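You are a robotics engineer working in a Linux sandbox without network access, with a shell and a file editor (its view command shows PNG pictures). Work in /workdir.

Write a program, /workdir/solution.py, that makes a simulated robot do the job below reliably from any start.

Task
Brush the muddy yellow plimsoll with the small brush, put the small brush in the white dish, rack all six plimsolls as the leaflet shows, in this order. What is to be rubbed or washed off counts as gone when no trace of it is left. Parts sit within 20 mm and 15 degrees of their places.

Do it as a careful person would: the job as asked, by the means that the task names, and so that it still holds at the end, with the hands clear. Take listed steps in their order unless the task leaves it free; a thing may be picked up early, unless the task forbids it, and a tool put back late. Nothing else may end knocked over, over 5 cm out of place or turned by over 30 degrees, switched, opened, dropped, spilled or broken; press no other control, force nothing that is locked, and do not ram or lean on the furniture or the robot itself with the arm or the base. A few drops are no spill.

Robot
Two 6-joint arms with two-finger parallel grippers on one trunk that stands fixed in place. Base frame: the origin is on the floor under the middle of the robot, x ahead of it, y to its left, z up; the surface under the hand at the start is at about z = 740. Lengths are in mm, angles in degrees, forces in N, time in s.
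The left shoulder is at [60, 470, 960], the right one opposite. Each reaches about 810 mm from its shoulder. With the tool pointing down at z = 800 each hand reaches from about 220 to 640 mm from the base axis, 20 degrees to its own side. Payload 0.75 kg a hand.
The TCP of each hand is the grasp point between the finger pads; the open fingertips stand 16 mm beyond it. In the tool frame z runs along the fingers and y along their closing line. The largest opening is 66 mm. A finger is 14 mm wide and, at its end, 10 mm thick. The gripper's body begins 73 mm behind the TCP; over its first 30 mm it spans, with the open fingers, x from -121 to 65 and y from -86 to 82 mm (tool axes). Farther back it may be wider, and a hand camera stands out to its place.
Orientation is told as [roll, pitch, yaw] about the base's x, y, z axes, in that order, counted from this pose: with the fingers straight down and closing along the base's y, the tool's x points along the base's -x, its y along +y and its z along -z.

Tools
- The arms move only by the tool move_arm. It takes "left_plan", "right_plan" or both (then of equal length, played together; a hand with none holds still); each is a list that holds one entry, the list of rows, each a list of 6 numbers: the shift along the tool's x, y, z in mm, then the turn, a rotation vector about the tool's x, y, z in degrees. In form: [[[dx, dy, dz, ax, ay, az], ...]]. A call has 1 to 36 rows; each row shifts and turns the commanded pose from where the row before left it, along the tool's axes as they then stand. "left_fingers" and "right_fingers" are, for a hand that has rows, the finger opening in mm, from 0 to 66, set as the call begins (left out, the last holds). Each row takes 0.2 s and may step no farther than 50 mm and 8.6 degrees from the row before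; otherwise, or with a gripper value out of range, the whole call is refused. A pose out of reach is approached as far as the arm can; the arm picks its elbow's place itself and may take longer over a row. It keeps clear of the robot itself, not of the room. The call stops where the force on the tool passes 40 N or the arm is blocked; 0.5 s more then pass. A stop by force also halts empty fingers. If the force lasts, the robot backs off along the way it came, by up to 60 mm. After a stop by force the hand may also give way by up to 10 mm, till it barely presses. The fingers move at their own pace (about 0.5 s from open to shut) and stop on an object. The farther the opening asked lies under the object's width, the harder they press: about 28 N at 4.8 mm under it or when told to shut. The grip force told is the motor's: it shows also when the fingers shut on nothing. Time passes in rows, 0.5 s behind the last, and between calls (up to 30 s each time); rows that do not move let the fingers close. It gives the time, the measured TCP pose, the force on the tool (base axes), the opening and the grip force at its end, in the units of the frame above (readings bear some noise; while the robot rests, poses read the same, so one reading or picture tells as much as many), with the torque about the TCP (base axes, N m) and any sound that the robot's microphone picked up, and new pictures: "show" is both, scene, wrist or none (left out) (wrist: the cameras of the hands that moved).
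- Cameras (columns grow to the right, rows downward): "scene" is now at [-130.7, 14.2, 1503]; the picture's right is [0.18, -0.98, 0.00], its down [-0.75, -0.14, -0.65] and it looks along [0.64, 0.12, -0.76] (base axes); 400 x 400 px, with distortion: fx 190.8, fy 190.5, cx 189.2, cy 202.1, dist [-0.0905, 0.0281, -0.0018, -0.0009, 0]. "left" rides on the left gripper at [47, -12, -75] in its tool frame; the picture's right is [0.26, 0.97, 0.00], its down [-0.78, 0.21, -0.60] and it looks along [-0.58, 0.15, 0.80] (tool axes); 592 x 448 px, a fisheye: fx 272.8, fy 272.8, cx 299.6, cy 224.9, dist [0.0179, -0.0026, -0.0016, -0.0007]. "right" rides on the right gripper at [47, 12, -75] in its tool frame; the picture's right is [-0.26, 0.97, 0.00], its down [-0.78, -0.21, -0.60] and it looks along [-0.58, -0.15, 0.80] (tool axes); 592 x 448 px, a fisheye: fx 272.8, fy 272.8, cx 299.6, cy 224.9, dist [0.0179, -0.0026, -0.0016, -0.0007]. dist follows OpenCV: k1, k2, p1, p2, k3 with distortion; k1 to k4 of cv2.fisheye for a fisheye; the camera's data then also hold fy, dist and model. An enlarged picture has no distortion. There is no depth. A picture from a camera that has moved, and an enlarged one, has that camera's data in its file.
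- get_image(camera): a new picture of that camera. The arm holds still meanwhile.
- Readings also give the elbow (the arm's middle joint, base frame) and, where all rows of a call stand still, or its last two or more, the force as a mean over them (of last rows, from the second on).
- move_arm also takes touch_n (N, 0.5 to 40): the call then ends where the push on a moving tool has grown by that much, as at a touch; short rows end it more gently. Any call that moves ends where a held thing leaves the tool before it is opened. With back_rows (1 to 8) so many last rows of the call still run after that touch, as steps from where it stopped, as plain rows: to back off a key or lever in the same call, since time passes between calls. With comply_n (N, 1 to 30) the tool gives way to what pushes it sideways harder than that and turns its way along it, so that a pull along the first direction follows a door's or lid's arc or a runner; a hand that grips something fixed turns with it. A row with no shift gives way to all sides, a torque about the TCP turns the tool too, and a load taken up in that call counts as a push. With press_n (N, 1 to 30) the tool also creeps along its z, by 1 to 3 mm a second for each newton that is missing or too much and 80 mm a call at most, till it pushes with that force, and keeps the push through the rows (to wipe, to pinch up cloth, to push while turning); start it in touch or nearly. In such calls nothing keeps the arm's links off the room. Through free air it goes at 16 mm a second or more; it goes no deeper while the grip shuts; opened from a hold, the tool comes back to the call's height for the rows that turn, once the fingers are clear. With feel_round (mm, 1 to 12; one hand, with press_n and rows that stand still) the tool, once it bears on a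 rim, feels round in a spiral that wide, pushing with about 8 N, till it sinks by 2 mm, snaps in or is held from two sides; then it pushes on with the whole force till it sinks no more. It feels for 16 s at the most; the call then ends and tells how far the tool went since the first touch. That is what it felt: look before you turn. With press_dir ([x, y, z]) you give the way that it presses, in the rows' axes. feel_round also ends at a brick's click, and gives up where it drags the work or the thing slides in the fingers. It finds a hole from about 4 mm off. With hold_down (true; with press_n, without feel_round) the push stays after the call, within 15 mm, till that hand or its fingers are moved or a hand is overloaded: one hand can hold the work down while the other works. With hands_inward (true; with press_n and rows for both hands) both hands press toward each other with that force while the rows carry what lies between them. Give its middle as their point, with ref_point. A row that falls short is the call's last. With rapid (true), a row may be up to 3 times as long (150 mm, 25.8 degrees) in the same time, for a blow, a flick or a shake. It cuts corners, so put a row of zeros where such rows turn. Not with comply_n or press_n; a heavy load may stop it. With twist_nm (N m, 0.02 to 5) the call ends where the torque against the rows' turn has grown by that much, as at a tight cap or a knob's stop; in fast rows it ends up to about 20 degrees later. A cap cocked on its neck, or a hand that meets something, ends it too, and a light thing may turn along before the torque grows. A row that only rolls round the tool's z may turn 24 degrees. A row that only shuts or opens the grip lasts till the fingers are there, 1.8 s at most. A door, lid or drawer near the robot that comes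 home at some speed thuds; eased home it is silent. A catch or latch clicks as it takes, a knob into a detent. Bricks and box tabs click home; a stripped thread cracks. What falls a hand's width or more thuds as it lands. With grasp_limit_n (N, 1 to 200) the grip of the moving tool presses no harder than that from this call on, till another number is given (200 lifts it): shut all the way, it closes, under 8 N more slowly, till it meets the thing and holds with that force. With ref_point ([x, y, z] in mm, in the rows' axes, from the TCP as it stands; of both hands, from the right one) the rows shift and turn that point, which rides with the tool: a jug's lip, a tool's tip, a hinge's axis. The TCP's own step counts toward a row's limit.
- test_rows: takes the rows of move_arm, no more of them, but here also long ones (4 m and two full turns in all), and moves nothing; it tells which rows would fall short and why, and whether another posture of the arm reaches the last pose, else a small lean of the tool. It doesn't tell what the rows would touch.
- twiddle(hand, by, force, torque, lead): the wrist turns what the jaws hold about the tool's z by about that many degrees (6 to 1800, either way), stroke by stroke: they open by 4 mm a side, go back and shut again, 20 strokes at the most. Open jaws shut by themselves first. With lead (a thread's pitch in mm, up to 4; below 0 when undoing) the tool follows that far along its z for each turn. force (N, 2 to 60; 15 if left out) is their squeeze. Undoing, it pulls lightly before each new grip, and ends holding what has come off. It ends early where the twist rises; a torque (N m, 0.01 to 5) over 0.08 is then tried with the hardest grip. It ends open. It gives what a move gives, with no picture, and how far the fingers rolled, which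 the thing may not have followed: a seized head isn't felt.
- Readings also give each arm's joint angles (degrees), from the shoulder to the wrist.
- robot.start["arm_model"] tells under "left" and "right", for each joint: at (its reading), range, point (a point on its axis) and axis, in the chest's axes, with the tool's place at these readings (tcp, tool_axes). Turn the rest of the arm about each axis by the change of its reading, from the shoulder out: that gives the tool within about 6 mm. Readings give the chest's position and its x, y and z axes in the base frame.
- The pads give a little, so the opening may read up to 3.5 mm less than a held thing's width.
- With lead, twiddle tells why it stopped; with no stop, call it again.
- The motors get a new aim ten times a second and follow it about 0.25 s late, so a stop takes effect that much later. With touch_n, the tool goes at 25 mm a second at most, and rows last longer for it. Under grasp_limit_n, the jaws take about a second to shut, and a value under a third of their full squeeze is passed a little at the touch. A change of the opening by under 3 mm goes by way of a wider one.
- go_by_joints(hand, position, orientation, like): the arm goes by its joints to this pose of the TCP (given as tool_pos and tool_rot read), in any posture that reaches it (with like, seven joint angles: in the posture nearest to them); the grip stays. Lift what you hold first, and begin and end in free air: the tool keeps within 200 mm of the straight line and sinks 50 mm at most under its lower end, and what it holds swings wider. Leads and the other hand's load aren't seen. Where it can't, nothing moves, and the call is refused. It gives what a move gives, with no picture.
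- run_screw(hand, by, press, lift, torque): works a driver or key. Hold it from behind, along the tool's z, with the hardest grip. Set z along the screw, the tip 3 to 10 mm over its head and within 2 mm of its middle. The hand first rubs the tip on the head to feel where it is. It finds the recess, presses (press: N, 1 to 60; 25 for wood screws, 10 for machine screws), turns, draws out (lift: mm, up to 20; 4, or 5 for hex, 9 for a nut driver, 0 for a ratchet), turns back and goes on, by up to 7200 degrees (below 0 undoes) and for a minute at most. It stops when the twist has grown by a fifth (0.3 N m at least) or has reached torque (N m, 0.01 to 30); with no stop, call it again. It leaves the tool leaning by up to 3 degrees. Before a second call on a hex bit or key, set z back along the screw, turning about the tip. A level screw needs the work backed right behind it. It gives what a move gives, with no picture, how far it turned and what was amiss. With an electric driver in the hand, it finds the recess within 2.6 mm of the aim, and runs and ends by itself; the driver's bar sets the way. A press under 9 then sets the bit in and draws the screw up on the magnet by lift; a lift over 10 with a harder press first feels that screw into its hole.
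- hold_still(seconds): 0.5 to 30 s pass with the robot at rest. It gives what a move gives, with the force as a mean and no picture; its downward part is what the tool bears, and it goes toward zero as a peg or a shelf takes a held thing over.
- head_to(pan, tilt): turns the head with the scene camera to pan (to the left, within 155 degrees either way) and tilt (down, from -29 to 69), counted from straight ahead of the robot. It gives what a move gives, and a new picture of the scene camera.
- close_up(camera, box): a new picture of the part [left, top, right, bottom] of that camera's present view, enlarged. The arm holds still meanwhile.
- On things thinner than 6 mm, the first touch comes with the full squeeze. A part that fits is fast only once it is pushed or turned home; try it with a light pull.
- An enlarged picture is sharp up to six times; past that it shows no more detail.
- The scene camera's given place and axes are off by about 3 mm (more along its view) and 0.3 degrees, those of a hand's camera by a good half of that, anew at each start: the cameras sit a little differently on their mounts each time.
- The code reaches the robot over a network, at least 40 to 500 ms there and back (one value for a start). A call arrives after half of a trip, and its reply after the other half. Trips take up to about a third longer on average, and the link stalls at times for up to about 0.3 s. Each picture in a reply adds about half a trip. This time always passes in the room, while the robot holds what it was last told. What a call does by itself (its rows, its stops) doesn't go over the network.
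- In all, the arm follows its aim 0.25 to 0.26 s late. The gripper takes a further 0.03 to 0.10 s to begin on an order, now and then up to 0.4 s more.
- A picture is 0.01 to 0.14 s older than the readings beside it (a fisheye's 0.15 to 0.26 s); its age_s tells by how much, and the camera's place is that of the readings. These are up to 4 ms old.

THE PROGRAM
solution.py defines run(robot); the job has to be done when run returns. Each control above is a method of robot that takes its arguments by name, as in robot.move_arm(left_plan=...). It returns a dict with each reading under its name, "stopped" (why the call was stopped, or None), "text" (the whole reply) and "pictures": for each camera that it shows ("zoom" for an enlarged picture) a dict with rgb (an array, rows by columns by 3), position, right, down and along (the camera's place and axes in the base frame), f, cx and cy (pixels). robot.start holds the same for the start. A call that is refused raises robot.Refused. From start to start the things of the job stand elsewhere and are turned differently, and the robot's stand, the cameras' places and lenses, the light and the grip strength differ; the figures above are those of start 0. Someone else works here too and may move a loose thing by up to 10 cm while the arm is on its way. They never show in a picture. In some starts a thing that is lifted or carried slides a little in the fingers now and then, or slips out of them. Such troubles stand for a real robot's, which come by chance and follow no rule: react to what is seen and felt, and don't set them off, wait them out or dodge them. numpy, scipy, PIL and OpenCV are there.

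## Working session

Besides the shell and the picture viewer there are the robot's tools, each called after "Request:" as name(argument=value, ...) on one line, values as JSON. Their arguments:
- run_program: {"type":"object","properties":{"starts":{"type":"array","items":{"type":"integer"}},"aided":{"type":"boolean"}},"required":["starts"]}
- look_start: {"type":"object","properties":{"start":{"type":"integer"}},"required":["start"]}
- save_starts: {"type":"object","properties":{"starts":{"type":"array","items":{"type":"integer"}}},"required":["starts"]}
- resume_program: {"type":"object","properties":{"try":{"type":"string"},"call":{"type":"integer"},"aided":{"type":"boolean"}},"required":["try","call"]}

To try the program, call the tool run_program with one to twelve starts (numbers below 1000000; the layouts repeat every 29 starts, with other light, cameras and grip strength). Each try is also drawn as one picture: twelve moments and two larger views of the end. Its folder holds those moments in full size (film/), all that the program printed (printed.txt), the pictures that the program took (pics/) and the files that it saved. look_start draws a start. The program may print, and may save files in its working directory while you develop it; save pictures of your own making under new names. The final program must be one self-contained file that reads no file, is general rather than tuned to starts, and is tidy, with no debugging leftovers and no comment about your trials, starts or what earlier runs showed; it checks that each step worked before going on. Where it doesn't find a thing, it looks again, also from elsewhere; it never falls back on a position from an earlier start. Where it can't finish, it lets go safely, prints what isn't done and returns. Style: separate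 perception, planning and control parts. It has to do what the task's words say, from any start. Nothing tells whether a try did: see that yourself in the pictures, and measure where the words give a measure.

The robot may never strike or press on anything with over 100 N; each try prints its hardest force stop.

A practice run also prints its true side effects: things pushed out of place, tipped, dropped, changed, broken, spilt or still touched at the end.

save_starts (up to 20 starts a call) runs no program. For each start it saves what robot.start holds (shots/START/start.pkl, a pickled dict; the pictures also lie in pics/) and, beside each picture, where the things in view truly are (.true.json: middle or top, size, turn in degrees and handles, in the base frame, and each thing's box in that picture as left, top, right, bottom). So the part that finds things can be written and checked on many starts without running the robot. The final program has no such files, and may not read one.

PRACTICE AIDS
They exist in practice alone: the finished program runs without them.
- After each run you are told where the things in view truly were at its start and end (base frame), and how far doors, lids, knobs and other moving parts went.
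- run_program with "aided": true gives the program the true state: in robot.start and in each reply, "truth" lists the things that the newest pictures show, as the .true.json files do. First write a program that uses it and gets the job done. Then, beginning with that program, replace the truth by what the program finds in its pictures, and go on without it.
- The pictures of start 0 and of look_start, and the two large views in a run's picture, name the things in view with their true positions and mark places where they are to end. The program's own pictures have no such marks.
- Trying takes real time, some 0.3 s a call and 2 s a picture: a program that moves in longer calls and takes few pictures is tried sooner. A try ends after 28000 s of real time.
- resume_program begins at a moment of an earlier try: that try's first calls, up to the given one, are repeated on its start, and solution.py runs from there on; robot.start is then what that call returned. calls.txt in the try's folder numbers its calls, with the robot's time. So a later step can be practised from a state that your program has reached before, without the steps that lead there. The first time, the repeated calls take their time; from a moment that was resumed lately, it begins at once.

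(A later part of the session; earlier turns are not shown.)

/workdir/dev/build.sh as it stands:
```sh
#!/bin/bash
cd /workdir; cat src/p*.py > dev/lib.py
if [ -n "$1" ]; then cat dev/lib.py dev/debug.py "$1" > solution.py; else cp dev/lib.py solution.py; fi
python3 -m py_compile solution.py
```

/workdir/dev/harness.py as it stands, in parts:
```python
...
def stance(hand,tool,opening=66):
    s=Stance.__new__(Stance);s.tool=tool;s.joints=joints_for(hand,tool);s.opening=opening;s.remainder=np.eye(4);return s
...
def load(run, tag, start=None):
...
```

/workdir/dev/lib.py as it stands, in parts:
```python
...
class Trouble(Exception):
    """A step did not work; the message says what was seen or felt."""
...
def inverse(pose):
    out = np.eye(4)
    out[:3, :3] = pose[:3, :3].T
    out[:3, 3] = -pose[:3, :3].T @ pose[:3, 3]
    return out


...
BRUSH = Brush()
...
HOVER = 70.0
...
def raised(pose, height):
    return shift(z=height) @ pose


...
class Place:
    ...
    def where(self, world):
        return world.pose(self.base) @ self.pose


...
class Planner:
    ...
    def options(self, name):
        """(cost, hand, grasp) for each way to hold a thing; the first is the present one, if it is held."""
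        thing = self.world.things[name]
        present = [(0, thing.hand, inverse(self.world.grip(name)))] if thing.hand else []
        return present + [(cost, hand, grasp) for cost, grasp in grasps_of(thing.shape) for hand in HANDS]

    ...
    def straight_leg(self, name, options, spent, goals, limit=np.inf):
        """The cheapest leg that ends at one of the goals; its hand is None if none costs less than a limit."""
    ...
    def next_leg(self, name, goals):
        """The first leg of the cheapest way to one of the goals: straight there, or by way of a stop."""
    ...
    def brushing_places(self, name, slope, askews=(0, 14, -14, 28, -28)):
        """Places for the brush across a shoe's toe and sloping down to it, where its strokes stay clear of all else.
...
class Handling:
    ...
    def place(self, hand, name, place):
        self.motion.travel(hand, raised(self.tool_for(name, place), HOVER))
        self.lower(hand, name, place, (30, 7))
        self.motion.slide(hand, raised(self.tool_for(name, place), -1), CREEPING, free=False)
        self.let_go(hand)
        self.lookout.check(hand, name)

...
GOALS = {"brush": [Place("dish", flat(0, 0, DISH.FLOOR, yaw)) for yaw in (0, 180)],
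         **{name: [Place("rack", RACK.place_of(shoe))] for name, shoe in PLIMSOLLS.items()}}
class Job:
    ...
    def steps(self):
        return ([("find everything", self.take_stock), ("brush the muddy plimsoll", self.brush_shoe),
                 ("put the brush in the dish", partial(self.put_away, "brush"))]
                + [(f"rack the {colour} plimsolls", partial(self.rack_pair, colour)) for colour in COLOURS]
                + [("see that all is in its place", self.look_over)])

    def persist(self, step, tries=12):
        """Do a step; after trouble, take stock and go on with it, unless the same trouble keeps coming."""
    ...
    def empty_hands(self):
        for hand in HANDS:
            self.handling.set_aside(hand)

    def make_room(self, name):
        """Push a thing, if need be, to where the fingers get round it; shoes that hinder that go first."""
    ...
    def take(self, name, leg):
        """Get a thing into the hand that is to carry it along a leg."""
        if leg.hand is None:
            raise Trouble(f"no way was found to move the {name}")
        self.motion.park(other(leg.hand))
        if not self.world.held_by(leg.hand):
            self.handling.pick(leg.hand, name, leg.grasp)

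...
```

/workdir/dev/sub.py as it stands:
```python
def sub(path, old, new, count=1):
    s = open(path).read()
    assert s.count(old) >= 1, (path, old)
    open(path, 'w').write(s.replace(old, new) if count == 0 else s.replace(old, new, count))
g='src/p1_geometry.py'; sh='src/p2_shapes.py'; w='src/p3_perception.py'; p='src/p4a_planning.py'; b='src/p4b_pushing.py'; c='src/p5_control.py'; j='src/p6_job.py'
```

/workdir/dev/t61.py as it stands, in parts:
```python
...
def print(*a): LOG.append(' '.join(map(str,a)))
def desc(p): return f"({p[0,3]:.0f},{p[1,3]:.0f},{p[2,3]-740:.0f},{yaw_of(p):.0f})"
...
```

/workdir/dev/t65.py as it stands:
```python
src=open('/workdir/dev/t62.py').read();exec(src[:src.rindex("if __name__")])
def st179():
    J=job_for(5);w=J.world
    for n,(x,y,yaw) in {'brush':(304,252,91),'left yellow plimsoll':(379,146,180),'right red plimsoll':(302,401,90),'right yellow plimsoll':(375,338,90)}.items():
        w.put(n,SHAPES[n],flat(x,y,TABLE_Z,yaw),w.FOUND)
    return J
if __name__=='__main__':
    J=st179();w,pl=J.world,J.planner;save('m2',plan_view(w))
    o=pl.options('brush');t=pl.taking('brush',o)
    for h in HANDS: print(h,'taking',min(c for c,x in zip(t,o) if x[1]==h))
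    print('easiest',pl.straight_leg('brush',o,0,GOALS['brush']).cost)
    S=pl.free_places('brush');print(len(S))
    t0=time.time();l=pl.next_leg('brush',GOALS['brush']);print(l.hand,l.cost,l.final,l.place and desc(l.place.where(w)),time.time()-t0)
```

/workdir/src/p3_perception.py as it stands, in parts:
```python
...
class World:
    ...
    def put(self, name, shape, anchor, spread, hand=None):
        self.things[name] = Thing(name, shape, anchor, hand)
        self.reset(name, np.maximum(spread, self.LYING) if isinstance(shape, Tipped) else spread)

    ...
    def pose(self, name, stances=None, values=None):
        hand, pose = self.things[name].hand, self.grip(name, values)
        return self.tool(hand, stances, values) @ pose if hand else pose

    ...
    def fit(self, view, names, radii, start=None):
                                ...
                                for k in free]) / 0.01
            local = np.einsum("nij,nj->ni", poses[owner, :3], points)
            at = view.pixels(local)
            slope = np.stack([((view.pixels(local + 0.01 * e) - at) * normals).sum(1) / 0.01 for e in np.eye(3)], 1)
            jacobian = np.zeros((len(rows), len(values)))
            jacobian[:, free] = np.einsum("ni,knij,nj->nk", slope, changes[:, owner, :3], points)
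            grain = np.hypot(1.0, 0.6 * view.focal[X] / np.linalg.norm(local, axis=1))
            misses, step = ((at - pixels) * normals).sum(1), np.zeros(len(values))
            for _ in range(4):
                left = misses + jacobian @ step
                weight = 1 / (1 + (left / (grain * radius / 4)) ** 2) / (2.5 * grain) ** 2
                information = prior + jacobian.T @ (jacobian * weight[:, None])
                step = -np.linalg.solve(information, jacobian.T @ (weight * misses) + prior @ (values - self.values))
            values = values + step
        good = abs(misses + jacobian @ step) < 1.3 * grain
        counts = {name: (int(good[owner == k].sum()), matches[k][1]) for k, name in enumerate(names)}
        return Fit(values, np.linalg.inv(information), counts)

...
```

```bash
cd /workdir; cat src/p5_control.py; cat dev/t62.py; cat dev/t61.py; ls runs | tail -5; ls runs/050* | head -30
```

```text
# =============================================================================
# Control: the arms
# =============================================================================

BRISK, CAREFUL, SCRUBBING, CREEPING = 35.0, 14.0, 10.0, 5.0      # mm a row
MOST_ROWS, STILL = 36, [0.0] * 6
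SUNK = 10.0     # how far a thing that has slid is taken to hang below its first hold


def between(a, b):
    """Joint angles in small steps from a, exclusive, to b."""
    return np.linspace(a, b, int(abs(b - a).max() / 0.5) + 2)[1:]


class Arm:
    """Turns joint paths into rows, leading each joint by the lag that its friction causes."""

    def __init__(self, hand):
        self.hand, self.opening, self.opening_sent = hand, FULLY_OPEN, None
        self.learnt = np.zeros((2, 6))

    def lag(self, joints):
        """Command less reading when running forwards and backwards; the shoulder's grows with the reach."""
        reach = np.hypot(*(tool_at(self.hand, joints) - SHOULDER[self.hand])[:2, 3]) / 500
        return self.learnt + [[0.1, 0.35 - 0.7 * reach, 0.15, 0.2, 0.2, 0.2],
                              [-0.1, -0.25 - 1.55 * reach, -0.7, -0.2, -0.25, -0.2]]

    def rest_at(self, stance, stopped):
        """Take the command to be where the arm stands; after a stop that is only roughly so."""
        self.aim, self.aimed, self.run, self.stopped = stance.tool, stance.joints, np.zeros(6), stopped

    def rows(self, stance, path, pace):
        """Rows along the waypoints, of at most `pace` mm each and slowing down at the end."""
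        aims, lead, self.run = [self.aimed], self.aimed - stance.joints, np.zeros(6)
        way = np.zeros(6)
        for a, b in zip([stance.joints] + path, path):
            self.run = np.where(self.run * (b - a) < 0, 0, self.run) + b - a
            way = np.where(abs(self.run) > 0.15, np.sign(self.run), way)
            aims += list(between(a, b) + np.select([way > 0, way < 0], self.lag(b), lead))
        fine = [self.aim] + [tool_at(self.hand, joints) for a, b in zip(aims, aims[1:]) for joints in between(a, b)]
        steps = np.array([gap(a, b) for a, b in zip(fine, fine[1:])])
        done = np.r_[0, np.cumsum(np.maximum(steps[:, 0] / pace, steps[:, 1] / min(7.5, pace / 3)))]
        sizes = np.r_[0.5, np.ones(max(0, int(done[-1]))), 0.5, 0.2]
        rows = []
        for place in np.interp(np.cumsum(sizes) / sizes.sum() * done[-1], done, np.arange(len(fine))):
            k = min(int(place), len(fine) - 2)
            aim = blend(fine[k], fine[k + 1], place - k)
            rows.append(step_between(self.aim, aim).tolist())
            self.aim = aim
        self.aimed = aims[-1]
        return rows

    def learn(self, stance):
        """Joints that have just run some way show their lag in that direction."""
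        surplus = self.aimed - stance.joints - self.lag(stance.joints)
        self.learnt = np.clip(self.learnt + np.array([self.run > 0.8, self.run < -0.8]) * surplus / 2, -0.7, 0.7)


class Motion:
    """Moves the hands and keeps the world's record of how they stand."""

    def __init__(self, robot, world, planner):
        self.robot, self.world, self.planner = robot, world, planner
        self.arms = {hand: Arm(hand) for hand in HANDS}
        self.note(robot.start)
        for hand in HANDS:
            self.take_over(hand)

    def note(self, reply):
        self.reading, self.world.stances = reply, {hand: Stance(reply, hand) for hand in HANDS}

    def take_over(self, hand):
        """Send an arm to where it stands, which makes its commanded pose known."""
        position, orientation, joints = (list(self.reading[f"{hand}_{key}"])
                                         for key in ("tool_pos", "tool_rot", "joint angles"))
        self.arms[hand].rest_at(self.world.stances[hand], stopped=False)
        self.note(self.robot.go_by_joints(hand=hand, position=position, orientation=orientation, like=joints))

    def send(self, hand, rows, **options):
        arm = self.arms[hand]
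        for first in range(0, len(rows), MOST_ROWS):
            orders = {f"{hand}_plan": [rows[first:first + MOST_ROWS]]}
            if arm.opening != arm.opening_sent:
                orders[f"{hand}_fingers"] = arm.opening_sent = float(arm.opening)
            reply = self.robot.move_arm(**orders, **options)
            self.note(reply)
            if reply["stopped"] or "out of reach" in reply["text"]:
                arm.rest_at(self.world.stances[hand], stopped=True)
                raise Trouble(f"the {hand} arm stopped: {reply['stopped'] or 'out of reach'}")
        return reply

    def follow(self, hand, path, pace, free=True):
        """Go along joint waypoints; only moves through free air tell the joints' lag."""
        arm = self.arms[hand]
        self.send(hand, arm.rows(self.world.stances[hand], path, pace) + [STILL] * 2)
        if free and not arm.stopped:
            arm.learn(self.world.stances[hand])

    def travel(self, hand, tool):
        self.follow(hand, self.planner.route(hand, tool, self.arms[hand].opening), BRISK)

    def slide(self, hand, tool, pace=CAREFUL, free=True):
        self.follow(hand, self.planner.line(hand, [tool]), pace, free)

    def settle(self, hand, tool, pace=CAREFUL):
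        """Go straight to a pose, and correct once if the hand is not there."""
        for _ in range(2):
            self.slide(hand, tool, pace)
            miss = gap(self.world.tool(hand), tool)[0]
            if miss > 12:
                raise Trouble(f"the {hand} hand is held up {miss:.0f} mm short of its aim")
            if miss < 3.5:
                return

    def fingers(self, hand, opening):
        self.arms[hand].opening = opening
        self.send(hand, [STILL] * 4)
        return self.world.stances[hand].opening

    def rise(self, hand):
        """Draw the hand and its load up, sliding out first from under whatever is above them."""
        aside = self.planner.way_up(hand)
        if aside is None and self.world.held_by(hand):
            raise Trouble(f"the {self.world.held_by(hand)} can't be lifted from where it is")
        if aside is None:
            self.slide(hand, backed(self.world.tool(hand), ENTRY), free=False)
        elif max(gap(aside, self.world.tool(hand))) > 1:
            self.slide(hand, raised(aside, 1), CREEPING, free=False)
        self.slide(hand, raised(self.world.tool(hand), HOVER))

    def park(self, hand):
        pose = self.planner.out_of_the_way(hand)
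        if gap(self.world.tool(hand), pose)[0] > 40:
            self.travel(hand, pose)


# =============================================================================
# Control: the cameras
# =============================================================================

WORK_AREA = grid((170, 760), (-520, 720), [TABLE_Z])
UNSURE = 1.5    # the mud on a toe that can't be seen: more than on a clean one, less than on a muddy one


class Lookout:
    """Takes pictures and keeps the world up to date with them."""

    def __init__(self, robot, world, planner, motion):
        self.robot, self.world, self.planner, self.motion = robot, world, planner, motion
        self.head = View("scene", robot.start["pictures"]["scene"], world.stances)
        for hand in HANDS:
            camera = View(hand, robot.start["pictures"][hand], world.stances).pose
            world.mounts[hand] = inverse(pose_read(robot.start, hand)) @ camera

    def from_hand(self, hand):
        return self.world.view(hand, self.motion.send(hand, [STILL], show="wrist")["pictures"][hand])

    def zoom(self, whole, points, least):
        """An enlarged square of a camera's picture around the points, at least so many pixels wide."""
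        pixels = whole.pixels(carry(inverse(self.world.camera(whole)), points))
        size = np.array(whole.rgb.shape[1::-1])
        side = min(max(least, np.ptp(pixels, axis=0).max()), size.min())
        corner = np.clip((pixels.min(0) + pixels.max(0) - side) / 2, 0, size - side)
        reply = self.robot.close_up(camera=whole.camera, box=[int(v) for v in (*corner, *(corner + side))])
        return self.world.view(whole.camera, reply["pictures"]["zoom"])

    def close_view(self, point, taken):
        """The sharpest picture of a place from the head; one already taken, if it is well inside that."""
        for view in taken:
            pixel = view.pixels(carry(inverse(self.world.camera(view)), point))
            if abs(pixel / view.rgb.shape[1::-1] - 0.5).max() < 0.24:
                return view
        taken.append(self.zoom(self.head, [point], 66))
        return taken[-1]

    def missing(self):
        return [name for name in SHAPES if name not in self.world.things]

    def moved(self):
        """The missing things that are taken to be upright."""
        return [name for name in self.missing() if name not in self.world.fallen]

    def find_from_head(self, name, overview, taken):
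        world, tried = self.world, []
        if name in ("rack", "leaflet"):
            return world.search(overview, name, 0.5)
        for guess in world.places_for(overview, name, SHAPES[name]):
            view = self.close_view(guess[:3, 3], taken)
            if view not in tried and world.search(view, name, 0.76):
                return True
            tried.append(view)
        return False

    def survey(self):
        """From the head: forget what is gone from its place, and seek all that isn't known."""
        world, taken = self.world, []
        for name in [name for name, thing in world.things.items() if thing.shape not in (RACK, LEAFLET)]:
            if not world.things[name].hand:
                world.loosen(name, World.NUDGED)
                if world.observe(self.close_view(world.pose(name)[:3, 3], taken)).lacks(name):
                    world.forget(name)
        if self.moved():
            overview, seen = self.zoom(self.head, WORK_AREA, 100), len(taken)
            for name in self.moved():
                self.find_from_head(name, overview, taken)
            for view in taken[seen:]:
                world.observe(view)

    def seek_in(self, view):
        """Seek what has been moved in a hand's picture."""
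        for name in self.moved():
            if name != "leaflet":
                self.world.search(view, name, 0.76)

    def all_found(self):
        return not set(self.missing()) - {"leaflet"}

    def roam(self, hands):
        """Seek what is missing with the hands' cameras: where it last was, then along the rack."""
        world = self.world
        spots = [world.last_seen[name] for name in self.missing() if name in world.last_seen]
        spots += list(carry(world.pose("rack"), grid((0, -170), (-220, 220, 0, -400, 400), [0])))
        for spot in spots:
            hand = min(hands, key=lambda hand: np.linalg.norm(SHOULDER[hand][:3, 3] - spot))
            self.motion.park(other(hand))
            views = []
            for tool in self.planner.lookouts(hand, spot):
                self.motion.travel(hand, tool)
                views.append(self.from_hand(hand))
                world.observe(views[-1])
                self.seek_in(views[-1])
                if self.all_found():
                    return
            for name in self.missing():
                if views and name in TIPPED and name in world.last_seen:
                    world.search_fallen(views, name)
            if self.all_found():
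                return
        world.fallen.clear()
        raise Trouble("not found: the " + " and the ".join(self.missing()))

    def calibrate(self, hand):
        """Learn an arm's errors, by looking from three sides at the shoes nearest to it."""
        spots = sorted((self.world.pose(name)[:3, 3] for name in PLIMSOLLS if name in self.world.things),
                       key=lambda spot: np.linalg.norm(spot - SHOULDER[hand][:3, 3]))
        known = 0
        for tool in self.planner.lookouts(hand, np.mean(spots[:3] or [self.world.pose("rack")[:3, 3]], axis=0)):
            self.motion.travel(hand, tool)
            view = self.from_hand(hand)
            known += bool(self.world.observe(view) if known else self.world.calibrate(view))
        if known < 2:
            raise Trouble(f"the {hand} camera's pictures don't match the head's")

    def check(self, hand, name, needed=True):
        """Look with the hand: a thing, and those near the hand, have to be where they are thought to be."""
        world, view = self.world, self.from_hand(hand)
        fit = world.follow(view, name)
        if world.things[name].hand and fit.share(name) < 0.4:
            world.things[name].loose = True
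            raise Trouble(f"the {name} can't be made out in the {hand} hand")
        gone = [key for key, thing in world.things.items() if thing.shape not in (RACK, LEAFLET) and not thing.hand
                and (not fit.shows(key) if key == name and needed else
                     fit.lacks(key) and np.linalg.norm((world.pose(key) - world.tool(hand))[:2, 3]) < 150)]
        if gone:
            for key in gone:
                world.forget(key, fallen=key == name and not world.held_by(hand))
            self.seek_in(view)
            raise Trouble("not where it was: the " + " and the ".join(gone))
        return view

    def mud_from_head(self, name):
        """How much mud the head's camera sees on a shoe's toe, with the hands out of the way."""
        for hand in HANDS:
            self.motion.park(hand)
        view = self.close_view(self.world.pose(name)[:3, 3], [])
        if not self.world.follow(view, name).shows(name):
            raise Trouble(f"the {name} is not where it was")
        return self.world.mud(view, name) if self.world.toe_in_sight(view, name) else UNSURE

    def mud(self, hand, name):
        """Find where a shoe has got to, and how much mud there is on its toe: with a hand's camera if it can."""
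        world = self.world
        for _ in range(2):
            expected, viewpoint = world.pose(name), self.planner.viewpoint(hand, name)
            if viewpoint is None:
                break
            self.motion.travel(hand, viewpoint)
            whole = self.check(hand, name)
            close = self.zoom(whole, carry(world.pose(name), grid((5, 90), (-40, 40), [27])), 75)
            if world.observe(close).shows(name) and toe_shift(expected, world.pose(name)) < 10:
                return world.mud(close, name)
        return self.mud_from_head(name)


# =============================================================================
# Control: pushing, taking, brushing and leaving
# =============================================================================

class Handling:
    def __init__(self, world, planner, motion, lookout):
        self.world, self.planner, self.motion, self.lookout = world, planner, motion, lookout
        self.grips, self.widths = {}, {}    # per hand, as the fingers shut

    def push(self, name, push):
        """Come in beside a thing or on its end, push or pull it, and see where it has got to."""
        world, motion, hand, before = self.world, self.motion, push.hand, self.world.pose(name)
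        motion.arms[hand].opening, back = push.opening, shift(z=-ENTRY)
        motion.travel(hand, raised(push.start.where(world) @ back, 20))
        world.loosen(name, World.NUDGED)
        for stage, pace in ((back, CAREFUL), (np.eye(4), CREEPING)):
            self.lookout.check(hand, name, needed=False)
            if max(gap(before, world.pose(name))) > 4:
                return
            motion.settle(hand, push.start.where(world) @ stage, pace)
        start, end = push.start.where(world), push.end.where(world)
        if push.pinch:
            motion.fingers(hand, 0)
        motion.slide(hand, end, CREEPING, free=False)
        world.put(name, world.things[name].shape, push.outcome.where(world), World.UNKNOWN)
        if push.pinch:
            motion.fingers(hand, push.opening)
        else:
            end = blend(end, start, min(1, 5 / gap(end, start)[0]))
            motion.slide(hand, end, CREEPING, free=False)
        motion.follow(hand, self.planner.line(hand, [end @ back, raised(end @ back, 20)]), CAREFUL, free=False)
        world.forget(name)
        motion.fingers(hand, FULLY_OPEN)
        self.lookout.seek_in(self.lookout.from_hand(hand))
        if not self.lookout.all_found():
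            self.lookout.roam([hand])

    def pick(self, hand, name, grasp):
        """Come down on a thing, looking on the way, shut the fingers on it and lift it."""
        world, motion = self.world, self.motion
        shape, before = world.things[name].shape, world.pose(name)
        motion.arms[hand].opening = shape.width + PLAY
        motion.travel(hand, above(before @ grasp, HOVER))
        world.loosen(name, World.NUDGED)
        for height in (38, 0):
            self.lookout.check(hand, name)
            if max(gap(before, world.pose(name))) > 8:
                raise Trouble(f"the {name} lies otherwise than was thought")
            motion.settle(hand, above(world.pose(name) @ grasp, height))
        self.shut(hand, name, shape, world.pose(name))
        motion.rise(hand)
        self.check_hold(hand, name, 3)

    def shut(self, hand, name, shape, pose):
        """Shut the fingers on a thing; they have to stop at about its width."""
        width = self.motion.fingers(hand, 0)
        if abs(width - shape.width) > 9:
            raise Trouble(f"the fingers shut to {width:.0f} mm on the {name}")
        self.grips[hand], self.widths[hand] = inverse(self.world.tool(hand)) @ pose, width
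        self.world.put(name, shape, self.grips[hand], World.IN_HAND, hand)

    def hand_over(self, name, leg, grasp):
        """Offer a tipped thing in mid-air to the other hand, which takes it as it would an upright one."""
        world, motion, giver, taker = self.world, self.motion, leg.hand, other(leg.hand)
        shape = world.things[name].shape
        motion.travel(giver, self.tool_for(name, leg.place))
        self.check_hold(giver, name, 6)
        motion.arms[taker].opening = shape.upright.width + PLAY
        motion.travel(taker, backed(world.pose(name) @ grasp, HOVER))
        world.loosen(name, World.ASKEW)
        try:
            for far in (45, 20, 0):
                self.lookout.check(taker, name)
                motion.settle(taker, backed(world.pose(name) @ grasp, far))
            self.shut(taker, name, shape.upright, world.pose(name) @ shape.lie)
        finally:
            free = other(world.things[name].hand)
            motion.fingers(free, max(shape.width, shape.upright.width) + PLAY)
            motion.slide(free, backed(world.tool(free), HOVER))
            motion.park(free)
        self.check_hold(taker, name, 6)

    def check_hold(self, hand, name, play):
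        """Look at a held thing; the fingers must not have shut by more than some play since they took it."""
        if self.world.stances[hand].opening < self.widths[hand] - play:
            self.world.things[name].loose = True
            raise Trouble(f"the {name} has slid in the {hand} hand")
        self.lookout.check(hand, name)

    def tool_for(self, name, place):
        return place.where(self.world) @ inverse(self.world.grip(name))

    def lower(self, hand, name, place, heights):
        """Bring a held thing over a place and down by stages, looking before each."""
        for height in heights:
            self.check_hold(hand, name, 6)
            self.motion.settle(hand, raised(self.tool_for(name, place), height))

    def let_go(self, hand):
        """Open the fingers a little and draw them up."""
        world, name = self.world, self.world.held_by(hand)
        pose = world.pose(name)
        self.motion.fingers(hand, min(FULLY_OPEN, world.stances[hand].opening + 12))
        world.put(name, world.things[name].shape, flat(*pose[:3, 3], yaw_of(pose)), World.LET_GO)
        self.motion.slide(hand, above(world.tool(hand), HOVER))

    def place(self, hand, name, place):
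        self.motion.travel(hand, raised(self.tool_for(name, place), HOVER))
        self.lower(hand, name, place, (30, 7))
        self.motion.slide(hand, raised(self.tool_for(name, place), -1), CREEPING, free=False)
        self.let_go(hand)
        self.lookout.check(hand, name)

    def scrub(self, hand, place, depth):
        """Bear on a place with the bristles and go to and fro; the soft joints turn depth into force."""
        self.motion.travel(hand, raised(self.tool_for("brush", place), 40))
        self.lower(hand, "brush", place, [12])
        tool, along = raised(self.tool_for("brush", place), -depth), place.where(self.world)[:3, X] * STROKE
        self.motion.slide(hand, tool, CREEPING, free=False)
        self.world.loosen(place.base, World.SHOVED)
        strokes = [shift(*along * side) @ tool for side in (1, -1) * 3 + (0,)]
        self.motion.follow(hand, self.planner.line(hand, strokes), SCRUBBING, free=False)
        self.motion.slide(hand, raised(tool, depth + 40))

    def set_down(self, hand):
        """Lower what the hand holds till it lands, and let go; a thing that has swung levels itself."""
        name = self.world.held_by(hand)
        self.motion.slide(hand, raised(self.world.tool(hand), -self.planner.headroom(hand)), SCRUBBING, free=False)
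        self.let_go(hand)
        self.world.forget(name, fallen=True)

    def rescue(self, hand, name):
        """Get a thing that may fall onto the table, by the shortest way and without relying on pictures."""
        world = self.world
        world.things[name] = replace(world.things[name], anchor=self.grips[hand] @ shift(z=-SUNK))
        world.reset(name, World.IN_HAND)
        if world.pose(name)[Z, 3] - self.planner.headroom(hand) > TABLE_Z + 10:
            place = self.planner.place_nearby(name)
            if place:
                self.motion.travel(hand, raised(self.tool_for(name, place), HOVER))
        self.set_down(hand)

    def set_aside(self, hand):
        """Put what the hand holds down in a free place nearby."""
        name = self.world.held_by(hand)
        place = self.planner.place_nearby(name) if name else None
        if place:
            self.place(hand, name, place)
        elif name:
            self.set_down(hand)

    def withdraw(self, hand):
        """After trouble: see to what the hand has lost or is losing, free the fingers, and get clear."""
        world, motion, name = self.world, self.motion, self.world.held_by(hand)
        if name and world.stances[hand].opening < 15:
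            print(f"the {name} has slipped out of the {hand} hand")
            world.forget(name, fallen=True)
        elif name and world.things[name].loose:
            self.rescue(hand, name)
        elif name and self.planner.way_up(hand) is None:
            self.set_down(hand)
        name, opening = world.held_by(hand), world.stances[hand].opening
        if not name and motion.arms[hand].opening < opening - 3:
            motion.fingers(hand, min(FULLY_OPEN, opening + 12))
        if self.planner.obstacles([name]).clearance(world.tool(hand), self.planner.bulk(hand, opening), 40) < 35:
            motion.rise(hand)
        if motion.arms[hand].stopped:
            motion.take_over(hand)
src=open('/workdir/dev/t61.py').read();exec(src[:src.index("if __name__")]);print=builtins.print
def failed(seed):
    J=job_for(seed)
    for n,p in pickle.load(open(f'/workdir/dev/fail{seed}.pkl','rb')).items(): J.world.put(n,SHAPES[n],p,J.world.FOUND)
    return J
def plan_view(w):
    im=np.full((1150,760,3),255,np.uint8)
    P=lambda q:np.c_[q[:,0]-150,700-q[:,1]].astype(np.int32)
    cv2.rectangle(im,*map(tuple,P(np.array([w.ground.corners.min(0),w.ground.corners.max(0)]))),(200,200,200))
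    for n in w.things:
        col={'r':(220,0,0),'y':(200,170,0),'b':(0,0,220)}.get(n.split()[1][0] if ' ' in n else '',(90,90,90))
        for pose,s in w.solids([n]): cv2.polylines(im,[cv2.convexHull(P(carry(pose,s.corners)))],True,col,2)
    return cv2.resize(im,None,fx=.6,fy=.6,interpolation=cv2.INTER_AREA)
if __name__=='__main__':
  ims=[]
  for seed in map(int,sys.argv[1:]):
    J=failed(seed);w,pl=J.world,J.planner;n=J.muddy;holds=pl.options('brush');ims.append(plan_view(w))
    print(seed,'taking brush',pl.taking('brush',holds).min(),'shoe',pl.taking(n,pl.options(n)).min())
    for slope in (12,16,19):
        P=pl.brushing_places(n,slope);print(' places',len(P),pl.straight_leg('brush',holds,0,P).cost)
    t0=time.time();st=pl.brushing_stop(n,12);print(' stop',st and desc(st.where(w)),round(time.time()-t0))
    print(' clearing',pl.clearing_leg(n))
    print(' next',pl.next_leg('brush',pl.brushing_places(n,12)))
  save('m2',tile(ims,len(ims)))
# planner-level Monte Carlo of the job: t61.py FIRST LAST [steps]
exec(open('/workdir/dev/harness.py').read())
import types,builtins
LOG=[]
def print(*a): LOG.append(' '.join(map(str,a)))
def desc(p): return f"({p[0,3]:.0f},{p[1,3]:.0f},{p[2,3]-740:.0f},{yaw_of(p):.0f})"
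def short(n): return ''.join(x[0] for x in n.split()) if ' ' in n else n
def displace(w,n,rng,far=100,turned=25,gapmin=1):
    pose=w.pose(n);ob=Obstacles(w.solids([k for k in w.things if k!=n]))
    for _ in range(60):
        r,a=rng.uniform(.4,1)*far,rng.uniform(0,7)
        q=nudge(pose,np.array([r*np.cos(a),r*np.sin(a),0,0,0,rng.uniform(-turned,turned)]))
        pts=carry(q,SHAPES[n].skin)
        if ob.distance(q,SHAPES[n].skin)>gapmin and pts[:,0].min()>205 and pose[2,3]<750 and RACK.cage.distance(carry(inverse(w.pose('rack')),pts)).min()>(-1 if n!='brush' else -60):
            w.put(n,SHAPES[n],q,w.FOUND);print('MOVED',short(n),desc(q));return True
    return False
class H:
    def __init__(s,w,pl,rng): s.w,s.pl,s.rng,s.left=w,pl,rng,3
    def meddle(s,n,p=.4):
        if s.left and s.rng.random()<p*(.2 if n=='brush' else 1) and displace(s.w,n,s.rng):
            s.left-=1;raise Trouble('not where it was: the '+n)
    def pick(s,hand,n,grasp):
        s.meddle(n);w=s.w
        w.stances[hand]=stance(hand,raised(w.pose(n)@grasp,HOVER));w.put(n,SHAPES[n],inverse(grasp),w.IN_HAND,hand);print('pick',hand,short(n))
    def tool_for(s,n,place): return place.where(s.w)@inverse(s.w.grip(n))
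    def place(s,hand,n,place):
        w=s.w;w.put(n,SHAPES[n],nudge(place.where(w),s.rng.normal(size=6)*(1.5,1.5,0,0,0,1)),w.FOUND);w.stances[hand]=stance(hand,PARKED[hand]);print('place',short(n),desc(w.pose(n)))
    def push(s,n,push):
        s.w.put(n,SHAPES[n],push.outcome.where(s.w),s.w.FOUND);print('push',short(n),desc(s.w.pose(n)))
    def scrub(s,hand,place,depth):
        s.w.stances[hand]=stance(hand,raised(s.tool_for('brush',place),40));print('scrub',hand)
        s.meddle(place.base,.15);displace(s.w,place.base,s.rng,8,6,-1)
    def set_aside(s,hand):
        n=s.w.held_by(hand)
        if n:
            place=s.pl.place_nearby(n)
            if not place: raise Trouble('NO PLACE NEARBY')
            s.place(hand,n,place)
    def withdraw(s,hand): pass
def job_for(seed):
    rng=np.random.default_rng(seed);w,pl=make(seed%29)
    if seed%29==5: w.put('right yellow plimsoll',SHAPES['right yellow plimsoll'],flat(580,530,740,-158),w.FOUND)
    for k in range(200):
        if pl.lifting('brush').cost<4: break
        w.put('brush',BRUSH,LAY[seed%29]['brush'],w.FOUND);displace(w,'brush',rng,60+k)
    LOG.clear()
    J=Job.__new__(Job);J.robot=types.SimpleNamespace(Refused=KeyError);J.world,J.planner=w,pl
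    J.motion=types.SimpleNamespace(park=lambda h:None,travel=lambda h,t:None);muds=iter([3,2,1.4,.3]+[.3]*99)
    J.lookout=types.SimpleNamespace(mud=lambda h,n:next(muds));J.handling=H(w,pl,rng);J.find_all=lambda:None
    J.muddy,J.brushing='left yellow plimsoll',Brushing()
    return J
if __name__=='__main__':
  for seed in range(int(sys.argv[1]),int(sys.argv[2])):
    LOG.clear();t0=time.time();J=job_for(seed);ok=True
    for title,step in J.steps()[:int(sys.argv[3]) if sys.argv[3:] else None]:
        if not J.persist(step): ok=False;break
    builtins.print(seed,'ok' if ok else 'FAIL '+title,f'{time.time()-t0:.0f}s picks',sum(l.startswith('pick') for l in LOG),'pushes',sum(l.startswith('push') for l in LOG),[l for l in LOG if l.startswith('trouble') and 'not where' not in l],flush=True)
    if not ok:
        builtins.print('    '+'\n    '.join(LOG),flush=True)
        pickle.dump({n:J.world.pose(n) for n in J.world.things},open(f'/workdir/dev/fail{seed}.pkl','wb'))
049_start178
049_start179
049_start180
050_start178
050_start179
runs/050_start178:
calls.txt
film
film.png
pics
printed.txt
solution.py

runs/050_start179:
calls.txt
film
film.png
pics
printed.txt
solution.py
```

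```bash
cd /workdir; cat runs/050_start179/printed.txt; tail -30 runs/050_start179/calls.txt | cut -c1-200; cat dev/harness.py | head -60
```

```text
trouble: the right yellow plimsoll can't be made out in the left hand
trouble: the right arm stopped: stopped in row 11 (right hand): the held thing left the tool; the commanded pose is now the measured one
the brush has slipped out of the right hand
trouble: the right arm stopped: stopped in row 9 (right hand): the held thing left the tool; the commanded pose is now the measured one
the brush has slipped out of the right hand
trouble: no way was found to move the brush
trouble: no way was found to move the brush
trouble: no way was found to move the brush
trouble: no way was found to move the brush
Not done: put the brush in the dish; rack the red plimsolls; rack the yellow plimsolls; rack the blue plimsolls; see that all is in its place
345 1001.9 s close_up
346 1002.5 s close_up
347 1003.2 s close_up
348 1003.9 s close_up
349 1004.8 s close_up
350 1005.6 s close_up
351 1035.7 s close_up
352 1036.3 s close_up
353 1037.0 s close_up
354 1037.8 s close_up
355 1038.5 s close_up
356 1039.3 s close_up
357 1040.0 s close_up
358 1070.0 s close_up
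359 1070.7 s close_up
360 1071.4 s close_up
361 1072.1 s close_up
362 1072.7 s close_up
363 1073.5 s close_up
364 1074.3 s close_up
365 1106.6 s move_arm
366 1107.4 s move_arm
367 1110.1 s move_arm
368 1110.9 s move_arm
369 1113.3 s move_arm
370 1115.1 s move_arm
371 1116.7 s move_arm
372 1119.2 s move_arm
373 1120.0 s move_arm
374 1125.0 s move_arm
import sys,time,pickle,json; sys.path.insert(0,'/workdir/dev')
exec(open('/workdir/dev/lib.py').read())
np.set_printoptions(precision=1,suppress=True,linewidth=190)
LAY=pickle.load(open('/workdir/dev/layouts.pkl','rb'))
def stance(hand,tool,opening=66):
    s=Stance.__new__(Stance);s.tool=tool;s.joints=joints_for(hand,tool);s.opening=opening;s.remainder=np.eye(4);return s
def make(s):
    w=World();w.stances={h:stance(h,PARKED[h]) for h in HANDS}
    for n,p in LAY[s].items():
        if n=='leaflet': p=p.copy();p[0,3]=max(p[0,3],LAY[s]['rack'][0,3]+92)
        w.put(n,SHAPES[n],p,w.FOUND)
    w.note_ground()
    return w,Planner(w)

import glob
def rundir(run, start=None):
    return sorted(glob.glob(f'/workdir/runs/{run:03d}_start{"*" if start is None else start}'))[0]
def load(run, tag, start=None):
    st=pickle.load(open(f"{rundir(run,start)}/{tag if isinstance(tag,str) else 'obs%03d'%tag}.pkl",'rb'))
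    def S(d):
        s=Stance.__new__(Stance);s.__dict__.update(d);return s
    w=World();w.values,w.spread,w.slots=st['values'],st['spread'],st['slots']
    w.things={n:Thing(n,SHAPES[n],a,h) for n,(a,h) in st['things'].items()}
    for n,k in st.get('lies',{}).items(): w.things[n].shape=TIPPED[n][k]
    w.stances={h:S(d) for h,d in st['stances'].items()}
    v=None
    if 'view' in st:
        v=View.__new__(View);v.__dict__.update(st['view']);v.stances={h:S(d) for h,d in st['view_stances'].items()}
        v.rgb=cv2.imdecode(st['rgb'],1);v.covered=cv2.imdecode(st['covered'],0).astype(np.float32);v.tints=tints_of(v.rgb,w.table_colour(v))
    return w,v
def overlay(world, view, scale=2, names=None):
    im = cv2.resize(view.rgb, None, fx=scale, fy=scale)
    for name in names or world.things:
        local = world.seen_from(view, [name], world.values)[0]
        for tint, p, o, a in world.things[name].shape.edges(inverse(local)[:3, 3]):
            q = carry(local, p)
            for uv in view.pixels(q[unit(q)[:, 2] > 0.2]):
                cv2.circle(im, tuple(np.clip(np.round((uv + .5) * scale - .5), -999, 9999).astype(int)), 1, (0, 255, 0), -1)
    return im
def save(name,rgb): cv2.imwrite('/workdir/dev/'+name+'.png',np.ascontiguousarray(rgb[:,:,::-1]))
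def tile(ims,n):
    H=max(i.shape[0] for i in ims);W=max(i.shape[1] for i in ims)
    ims=[np.pad(i,((0,H-i.shape[0]),(0,W-i.shape[1]),(0,0))) for i in ims]
    while len(ims)%n: ims.append(np.zeros_like(ims[0]))
    return np.vstack([np.hstack(ims[i:i+n]) for i in range(0,len(ims),n)])
```

```bash
cd /workdir; export OMP_NUM_THREADS=1; cat > dev/t66.py <<'E'
src=open('/workdir/dev/t65.py').read();exec(src[:src.rindex("if __name__")])
if __name__=='__main__':
    J=st179();w,pl=J.world,J.planner
    o=pl.options('brush');P=pl.brushing_places('left yellow plimsoll',12)
    res=[]
    for k,opt in enumerate(o):
        if opt[1]!='left': continue
        l=pl.straight_leg('brush',[opt],0,P)
        if l.hand: res.append((l.cost,k,l))
    res.sort(key=lambda r:r[0]);print([(round(c,1),k) for c,k,_ in res])
    for c,k,l in res[int(sys.argv[1])::2][:3]:
        J=st179();w,pl=J.world,J.planner
        w.stances['left']=stance('left',raised(l.place.where(w)@l.grasp,HOVER),26);w.put('brush',BRUSH,inverse(l.grasp),w.IN_HAND,'left')
        t0=time.time();n=pl.next_leg('brush',GOALS['brush']);print(k,round(c,1),desc(w.pose('brush')),l.grasp[:3,2],'->',n.hand,n.cost,n.final,n.place and desc(n.place.where(w)),round(time.time()-t0),flush=True)
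E
(python3 dev/t66.py 0 > /tmp/a0 2>&1 &) ; python3 dev/t66.py 1 > /tmp/a1 2>&1; sleep 15; cat /tmp/a0 /tmp/a1; python3 - <<'E'
import pickle,numpy as np
L=pickle.load(open('/workdir/dev/layouts.pkl','rb'))[5]
for n,p in L.items(): print(n,p[:3,3].round())
E
```

```text
MOVED brush (530,-143,0,-7)
[(np.float64(0.5), 36), (np.float64(0.5), 38), (np.float64(0.5), 72), (np.float64(0.5), 74), (np.float64(0.6), 46), (np.float64(0.6), 76), (np.float64(0.8), 54), (np.float64(0.8), 84), (np.float64(1.2), 62), (np.float64(1.2), 92), (np.float64(1.2), 0), (np.float64(1.2), 2), (np.float64(1.3), 4), (np.float64(1.3), 10), (np.float64(1.4), 78), (np.float64(1.4), 44), (np.float64(1.6), 40), (np.float64(1.6), 82), (np.float64(1.6), 42), (np.float64(1.6), 80), (np.float64(1.6), 12), (np.float64(1.6), 18), (np.float64(1.8), 52), (np.float64(1.8), 86), (np.float64(2.0), 20), (np.float64(2.0), 26), (np.float64(2.0), 108), (np.float64(2.0), 110), (np.float64(2.0), 144), (np.float64(2.0), 146), (np.float64(2.1), 118), (np.float64(2.1), 148), (np.float64(2.1), 6), (np.float64(2.1), 8), (np.float64(2.2), 60), (np.float64(2.2), 94), (np.float64(2.4), 126), (np.float64(2.4), 156), (np.float64(2.6), 14), (np.float64(2.6), 16), (np.float64(2.8), 134), (np.float64(2.8), 164), (np.float64(2.8), 68), (np.float64(2.8), 102), (np.float64(3.0), 22), (np.float64(3.0), 24), (np.float64(3.0), 150), (np.float64(3.0), 116), (np.float64(3.1), 112), (np.float64(3.1), 154), (np.float64(3.1), 114), (np.float64(3.1), 152), (np.float64(3.3), 90), (np.float64(3.3), 48), (np.float64(3.3), 50), (np.float64(3.3), 88), (np.float64(3.4), 124), (np.float64(3.4), 158), (np.float64(3.6), 30), (np.float64(3.6), 32), (np.float64(3.7), 104), (np.float64(3.7), 66), (np.float64(3.8), 132), (np.float64(3.8), 166), (np.float64(4.0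), 58), (np.float64(4.0), 56), (np.float64(4.0), 96), (np.float64(4.0), 98), (np.float64(4.2), 180), (np.float64(4.2), 182), (np.float64(4.2), 212), (np.float64(4.2), 214), (np.float64(4.2), 190), (np.float64(4.2), 216), (np.float64(4.3), 140), (np.float64(4.3), 174), (np.float64(4.5), 70), (np.float64(4.5), 100), (np.float64(4.5), 198), (np.float64(4.5), 224), (np.float64(4.8), 142), (np.float64(4.8), 172), (np.float64(4.9), 162), (np.float64(4.9), 120), (np.float64(4.9), 122), (np.float64(4.9), 160), (np.float64(4.9), 206), (np.float64(4.9), 232), (np.float64(5.1), 184), (np.float64(5.1), 222), (np.float64(5.1), 186), (np.float64(5.1), 220), (np.float64(5.1), 218), (np.float64(5.1), 188), (np.float64(5.2), 176), (np.float64(5.2), 138), (np.float64(5.5), 196), (np.float64(5.5), 226), (np.float64(5.6), 128), (np.float64(5.6), 130), (np.float64(5.6), 168), (np.float64(5.6), 170), (np.float64(5.9), 204), (np.float64(5.9), 234), (np.float64(5.9), 210), (np.float64(5.9), 240), (np.float64(6.4), 208), (np.float64(6.4), 242), (np.float64(7.0), 64), (np.float64(7.0), 106), (np.float64(7.0), 230), (np.float64(7.0), 192), (np.float64(7.0), 194), (np.float64(7.0), 228), (np.float64(7.0), 28), (np.float64(7.0), 34), (np.float64(7.8), 236), (np.float64(7.8), 202), (np.float64(7.8), 238), (np.float64(7.8), 200), (np.float64(8.7), 136), (np.float64(8.7), 178)]
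MOVED brush (530,-143,0,-7)
36 0.5 (327,158,99,90) [ 0.  0. -1.] -> None inf False None 42
MOVED brush (530,-143,0,-7)
72 0.5 (327,158,99,-90) [ 0.  0. -1.] -> None inf False None 45
MOVED brush (530,-143,0,-7)
46 0.6 (327,158,99,90) [ 0.2  0.  -1. ] -> left 1.8794155658633036 False (534,100,63,-20) 39
MOVED brush (530,-143,0,-7)
[(np.float64(0.5), 36), (np.float64(0.5), 38), (np.float64(0.5), 72), (np.float64(0.5), 74), (np.float64(0.6), 46), (np.float64(0.6), 76), (np.float64(0.8), 54), (np.float64(0.8), 84), (np.float64(1.2), 62), (np.float64(1.2), 92), (np.float64(1.2), 0), (np.float64(1.2), 2), (np.float64(1.3), 4), (np.float64(1.3), 10), (np.float64(1.4), 78), (np.float64(1.4), 44), (np.float64(1.6), 40), (np.float64(1.6), 82), (np.float64(1.6), 42), (np.float64(1.6), 80), (np.float64(1.6), 12), (np.float64(1.6), 18), (np.float64(1.8), 52), (np.float64(1.8), 86), (np.float64(2.0), 20), (np.float64(2.0), 26), (np.float64(2.0), 108), (np.float64(2.0), 110), (np.float64(2.0), 144), (np.float64(2.0), 146), (np.float64(2.1), 118), (np.float64(2.1), 148), (np.float64(2.1), 6), (np.float64(2.1), 8), (np.float64(2.2), 60), (np.float64(2.2), 94), (np.float64(2.4), 126), (np.float64(2.4), 156), (np.float64(2.6), 14), (np.float64(2.6), 16), (np.float64(2.8), 134), (np.float64(2.8), 164), (np.float64(2.8), 68), (np.float64(2.8), 102), (np.float64(3.0), 22), (np.float64(3.0), 24), (np.float64(3.0), 150), (np.float64(3.0), 116), (np.float64(3.1), 112), (np.float64(3.1), 154), (np.float64(3.1), 114), (np.float64(3.1), 152), (np.float64(3.3), 90), (np.float64(3.3), 48), (np.float64(3.3), 50), (np.float64(3.3), 88), (np.float64(3.4), 124), (np.float64(3.4), 158), (np.float64(3.6), 30), (np.float64(3.6), 32), (np.float64(3.7), 104), (np.float64(3.7), 66), (np.float64(3.8), 132), (np.float64(3.8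), 166), (np.float64(4.0), 58), (np.float64(4.0), 56), (np.float64(4.0), 96), (np.float64(4.0), 98), (np.float64(4.2), 180), (np.float64(4.2), 182), (np.float64(4.2), 212), (np.float64(4.2), 214), (np.float64(4.2), 190), (np.float64(4.2), 216), (np.float64(4.3), 140), (np.float64(4.3), 174), (np.float64(4.5), 70), (np.float64(4.5), 100), (np.float64(4.5), 198), (np.float64(4.5), 224), (np.float64(4.8), 142), (np.float64(4.8), 172), (np.float64(4.9), 162), (np.float64(4.9), 120), (np.float64(4.9), 122), (np.float64(4.9), 160), (np.float64(4.9), 206), (np.float64(4.9), 232), (np.float64(5.1), 184), (np.float64(5.1), 222), (np.float64(5.1), 186), (np.float64(5.1), 220), (np.float64(5.1), 218), (np.float64(5.1), 188), (np.float64(5.2), 176), (np.float64(5.2), 138), (np.float64(5.5), 196), (np.float64(5.5), 226), (np.float64(5.6), 128), (np.float64(5.6), 130), (np.float64(5.6), 168), (np.float64(5.6), 170), (np.float64(5.9), 204), (np.float64(5.9), 234), (np.float64(5.9), 210), (np.float64(5.9), 240), (np.float64(6.4), 208), (np.float64(6.4), 242), (np.float64(7.0), 64), (np.float64(7.0), 106), (np.float64(7.0), 230), (np.float64(7.0), 192), (np.float64(7.0), 194), (np.float64(7.0), 228), (np.float64(7.0), 28), (np.float64(7.0), 34), (np.float64(7.8), 236), (np.float64(7.8), 202), (np.float64(7.8), 238), (np.float64(7.8), 200), (np.float64(8.7), 136), (np.float64(8.7), 178)]
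MOVED brush (530,-143,0,-7)
38 0.5 (327,158,99,90) [-0.  0. -1.] -> None inf False None 41
MOVED brush (530,-143,0,-7)
74 0.5 (327,158,99,-90) [-0.  0. -1.] -> None inf False None 43
MOVED brush (530,-143,0,-7)
76 0.6 (327,158,99,-90) [-0.2  0.  -1. ] -> left 1.8794155658633036 False (534,100,63,160) 40
rack [532. 200. 740.]
leaflet [734.  92. 740.]
dish [ 574. -268.  740.]
brush [ 487. -112.  740.]
left red plimsoll [336. -80. 740.]
right red plimsoll [367. 401. 740.]
left yellow plimsoll [376. 149. 740.]
right yellow plimsoll [493. 248. 740.]
left blue plimsoll [368.  40. 740.]
right blue plimsoll [401. 539. 740.]
```

```bash
cd /workdir; export OMP_NUM_THREADS=1; python3 - <<'E'
exec(open('/workdir/dev/sub.py').read())
sub(j,'''        for _ in range(4):
            self.make_room(name)
            if isinstance(self.world.things[name].shape, Tipped):
                raise Trouble(f"the {name} has tipped over")
            leg = self.planner.next_leg(name, goals())
            self.take(name, leg)
''','''        for _ in range(5):
            self.make_room(name)
            if isinstance(self.world.things[name].shape, Tipped):
                raise Trouble(f"the {name} has tipped over")
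            leg = self.planner.next_leg(name, goals())
            if leg.hand is None and self.world.things[name].hand:
                self.empty_hands()      # the present hold leads nowhere, so the thing is taken anew
                continue
            self.take(name, leg)
''')
E
./dev/build.sh; cat > dev/t67.py <<'E'
src=open('/workdir/dev/t65.py').read();exec(src[:src.rindex("if __name__")])
J=st179();w,pl=J.world,J.planner;J.handling.left=0
o=pl.options('brush');P=pl.brushing_places('left yellow plimsoll',12)
l=pl.straight_leg('brush',[o[int(sys.argv[1])]],0,P)
w.stances['left']=stance('left',raised(l.place.where(w)@l.grasp,HOVER),26);w.put('brush',BRUSH,inverse(l.grasp),w.IN_HAND,'left')
J.brushing.clean_looks=2
for title,step in J.steps()[2:]:
    t0=time.time();print(title,J.persist(step),round(time.time()-t0),flush=True)
E
(python3 dev/t67.py 36 > /tmp/a0 2>&1 &) ; python3 dev/t67.py 46 > /tmp/a1 2>&1; sleep 30; cat /tmp/a0; echo; cat /tmp/a1
```

```text
MOVED brush (530,-143,0,-7)
place brush (301,235,0,68)
pick left brush
place brush (327,-175,0,-67)
pick right brush
place brush (571,-268,4,20)
put the brush in the dish True 86
pick left rrp
place rrp (533,328,63,-2)
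pick right lrp
place lrp (325,-51,0,-45)
pick left lrp
place lrp (532,400,63,0)
rack the red plimsolls True 3
pick left lyp
place lyp (530,238,63,-1)
push ryp (352,338,0,91)
pick left ryp
place ryp (532,164,63,1)
rack the yellow plimsolls True 66
pick left lbp
place lbp (530,73,63,1)
pick left rbp
place rbp (376,4,0,89)
pick right rbp
place rbp (532,1,63,1)
rack the blue plimsolls True 3
see that all is in its place True 0

MOVED brush (530,-143,0,-7)
place brush (535,102,63,-19)
pick left brush
place brush (327,-175,0,-67)
pick right brush
place brush (571,-268,4,20)
put the brush in the dish True 81
pick left rrp
place rrp (533,328,63,-2)
pick right lrp
place lrp (325,-51,0,-45)
pick left lrp
place lrp (532,400,63,0)
rack the red plimsolls True 3
pick left lyp
place lyp (530,238,63,-1)
push ryp (352,338,0,91)
pick left ryp
place ryp (532,164,63,1)
rack the yellow plimsolls True 65
pick left lbp
place lbp (530,73,63,1)
pick left rbp
place rbp (376,4,0,89)
pick right rbp
place rbp (532,1,63,1)
rack the blue plimsolls True 3
see that all is in its place True 0
```

```bash
cd /workdir; ./dev/build.sh; awk 'length>120' solution.py | wc -l; grep -c "log.txt\|pickle\|truth" solution.py; cp solution.py bak/solution_051.py; rm -rf bak/src_ctx15; cp -r src bak/src_ctx15
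```

```text
0
0
```

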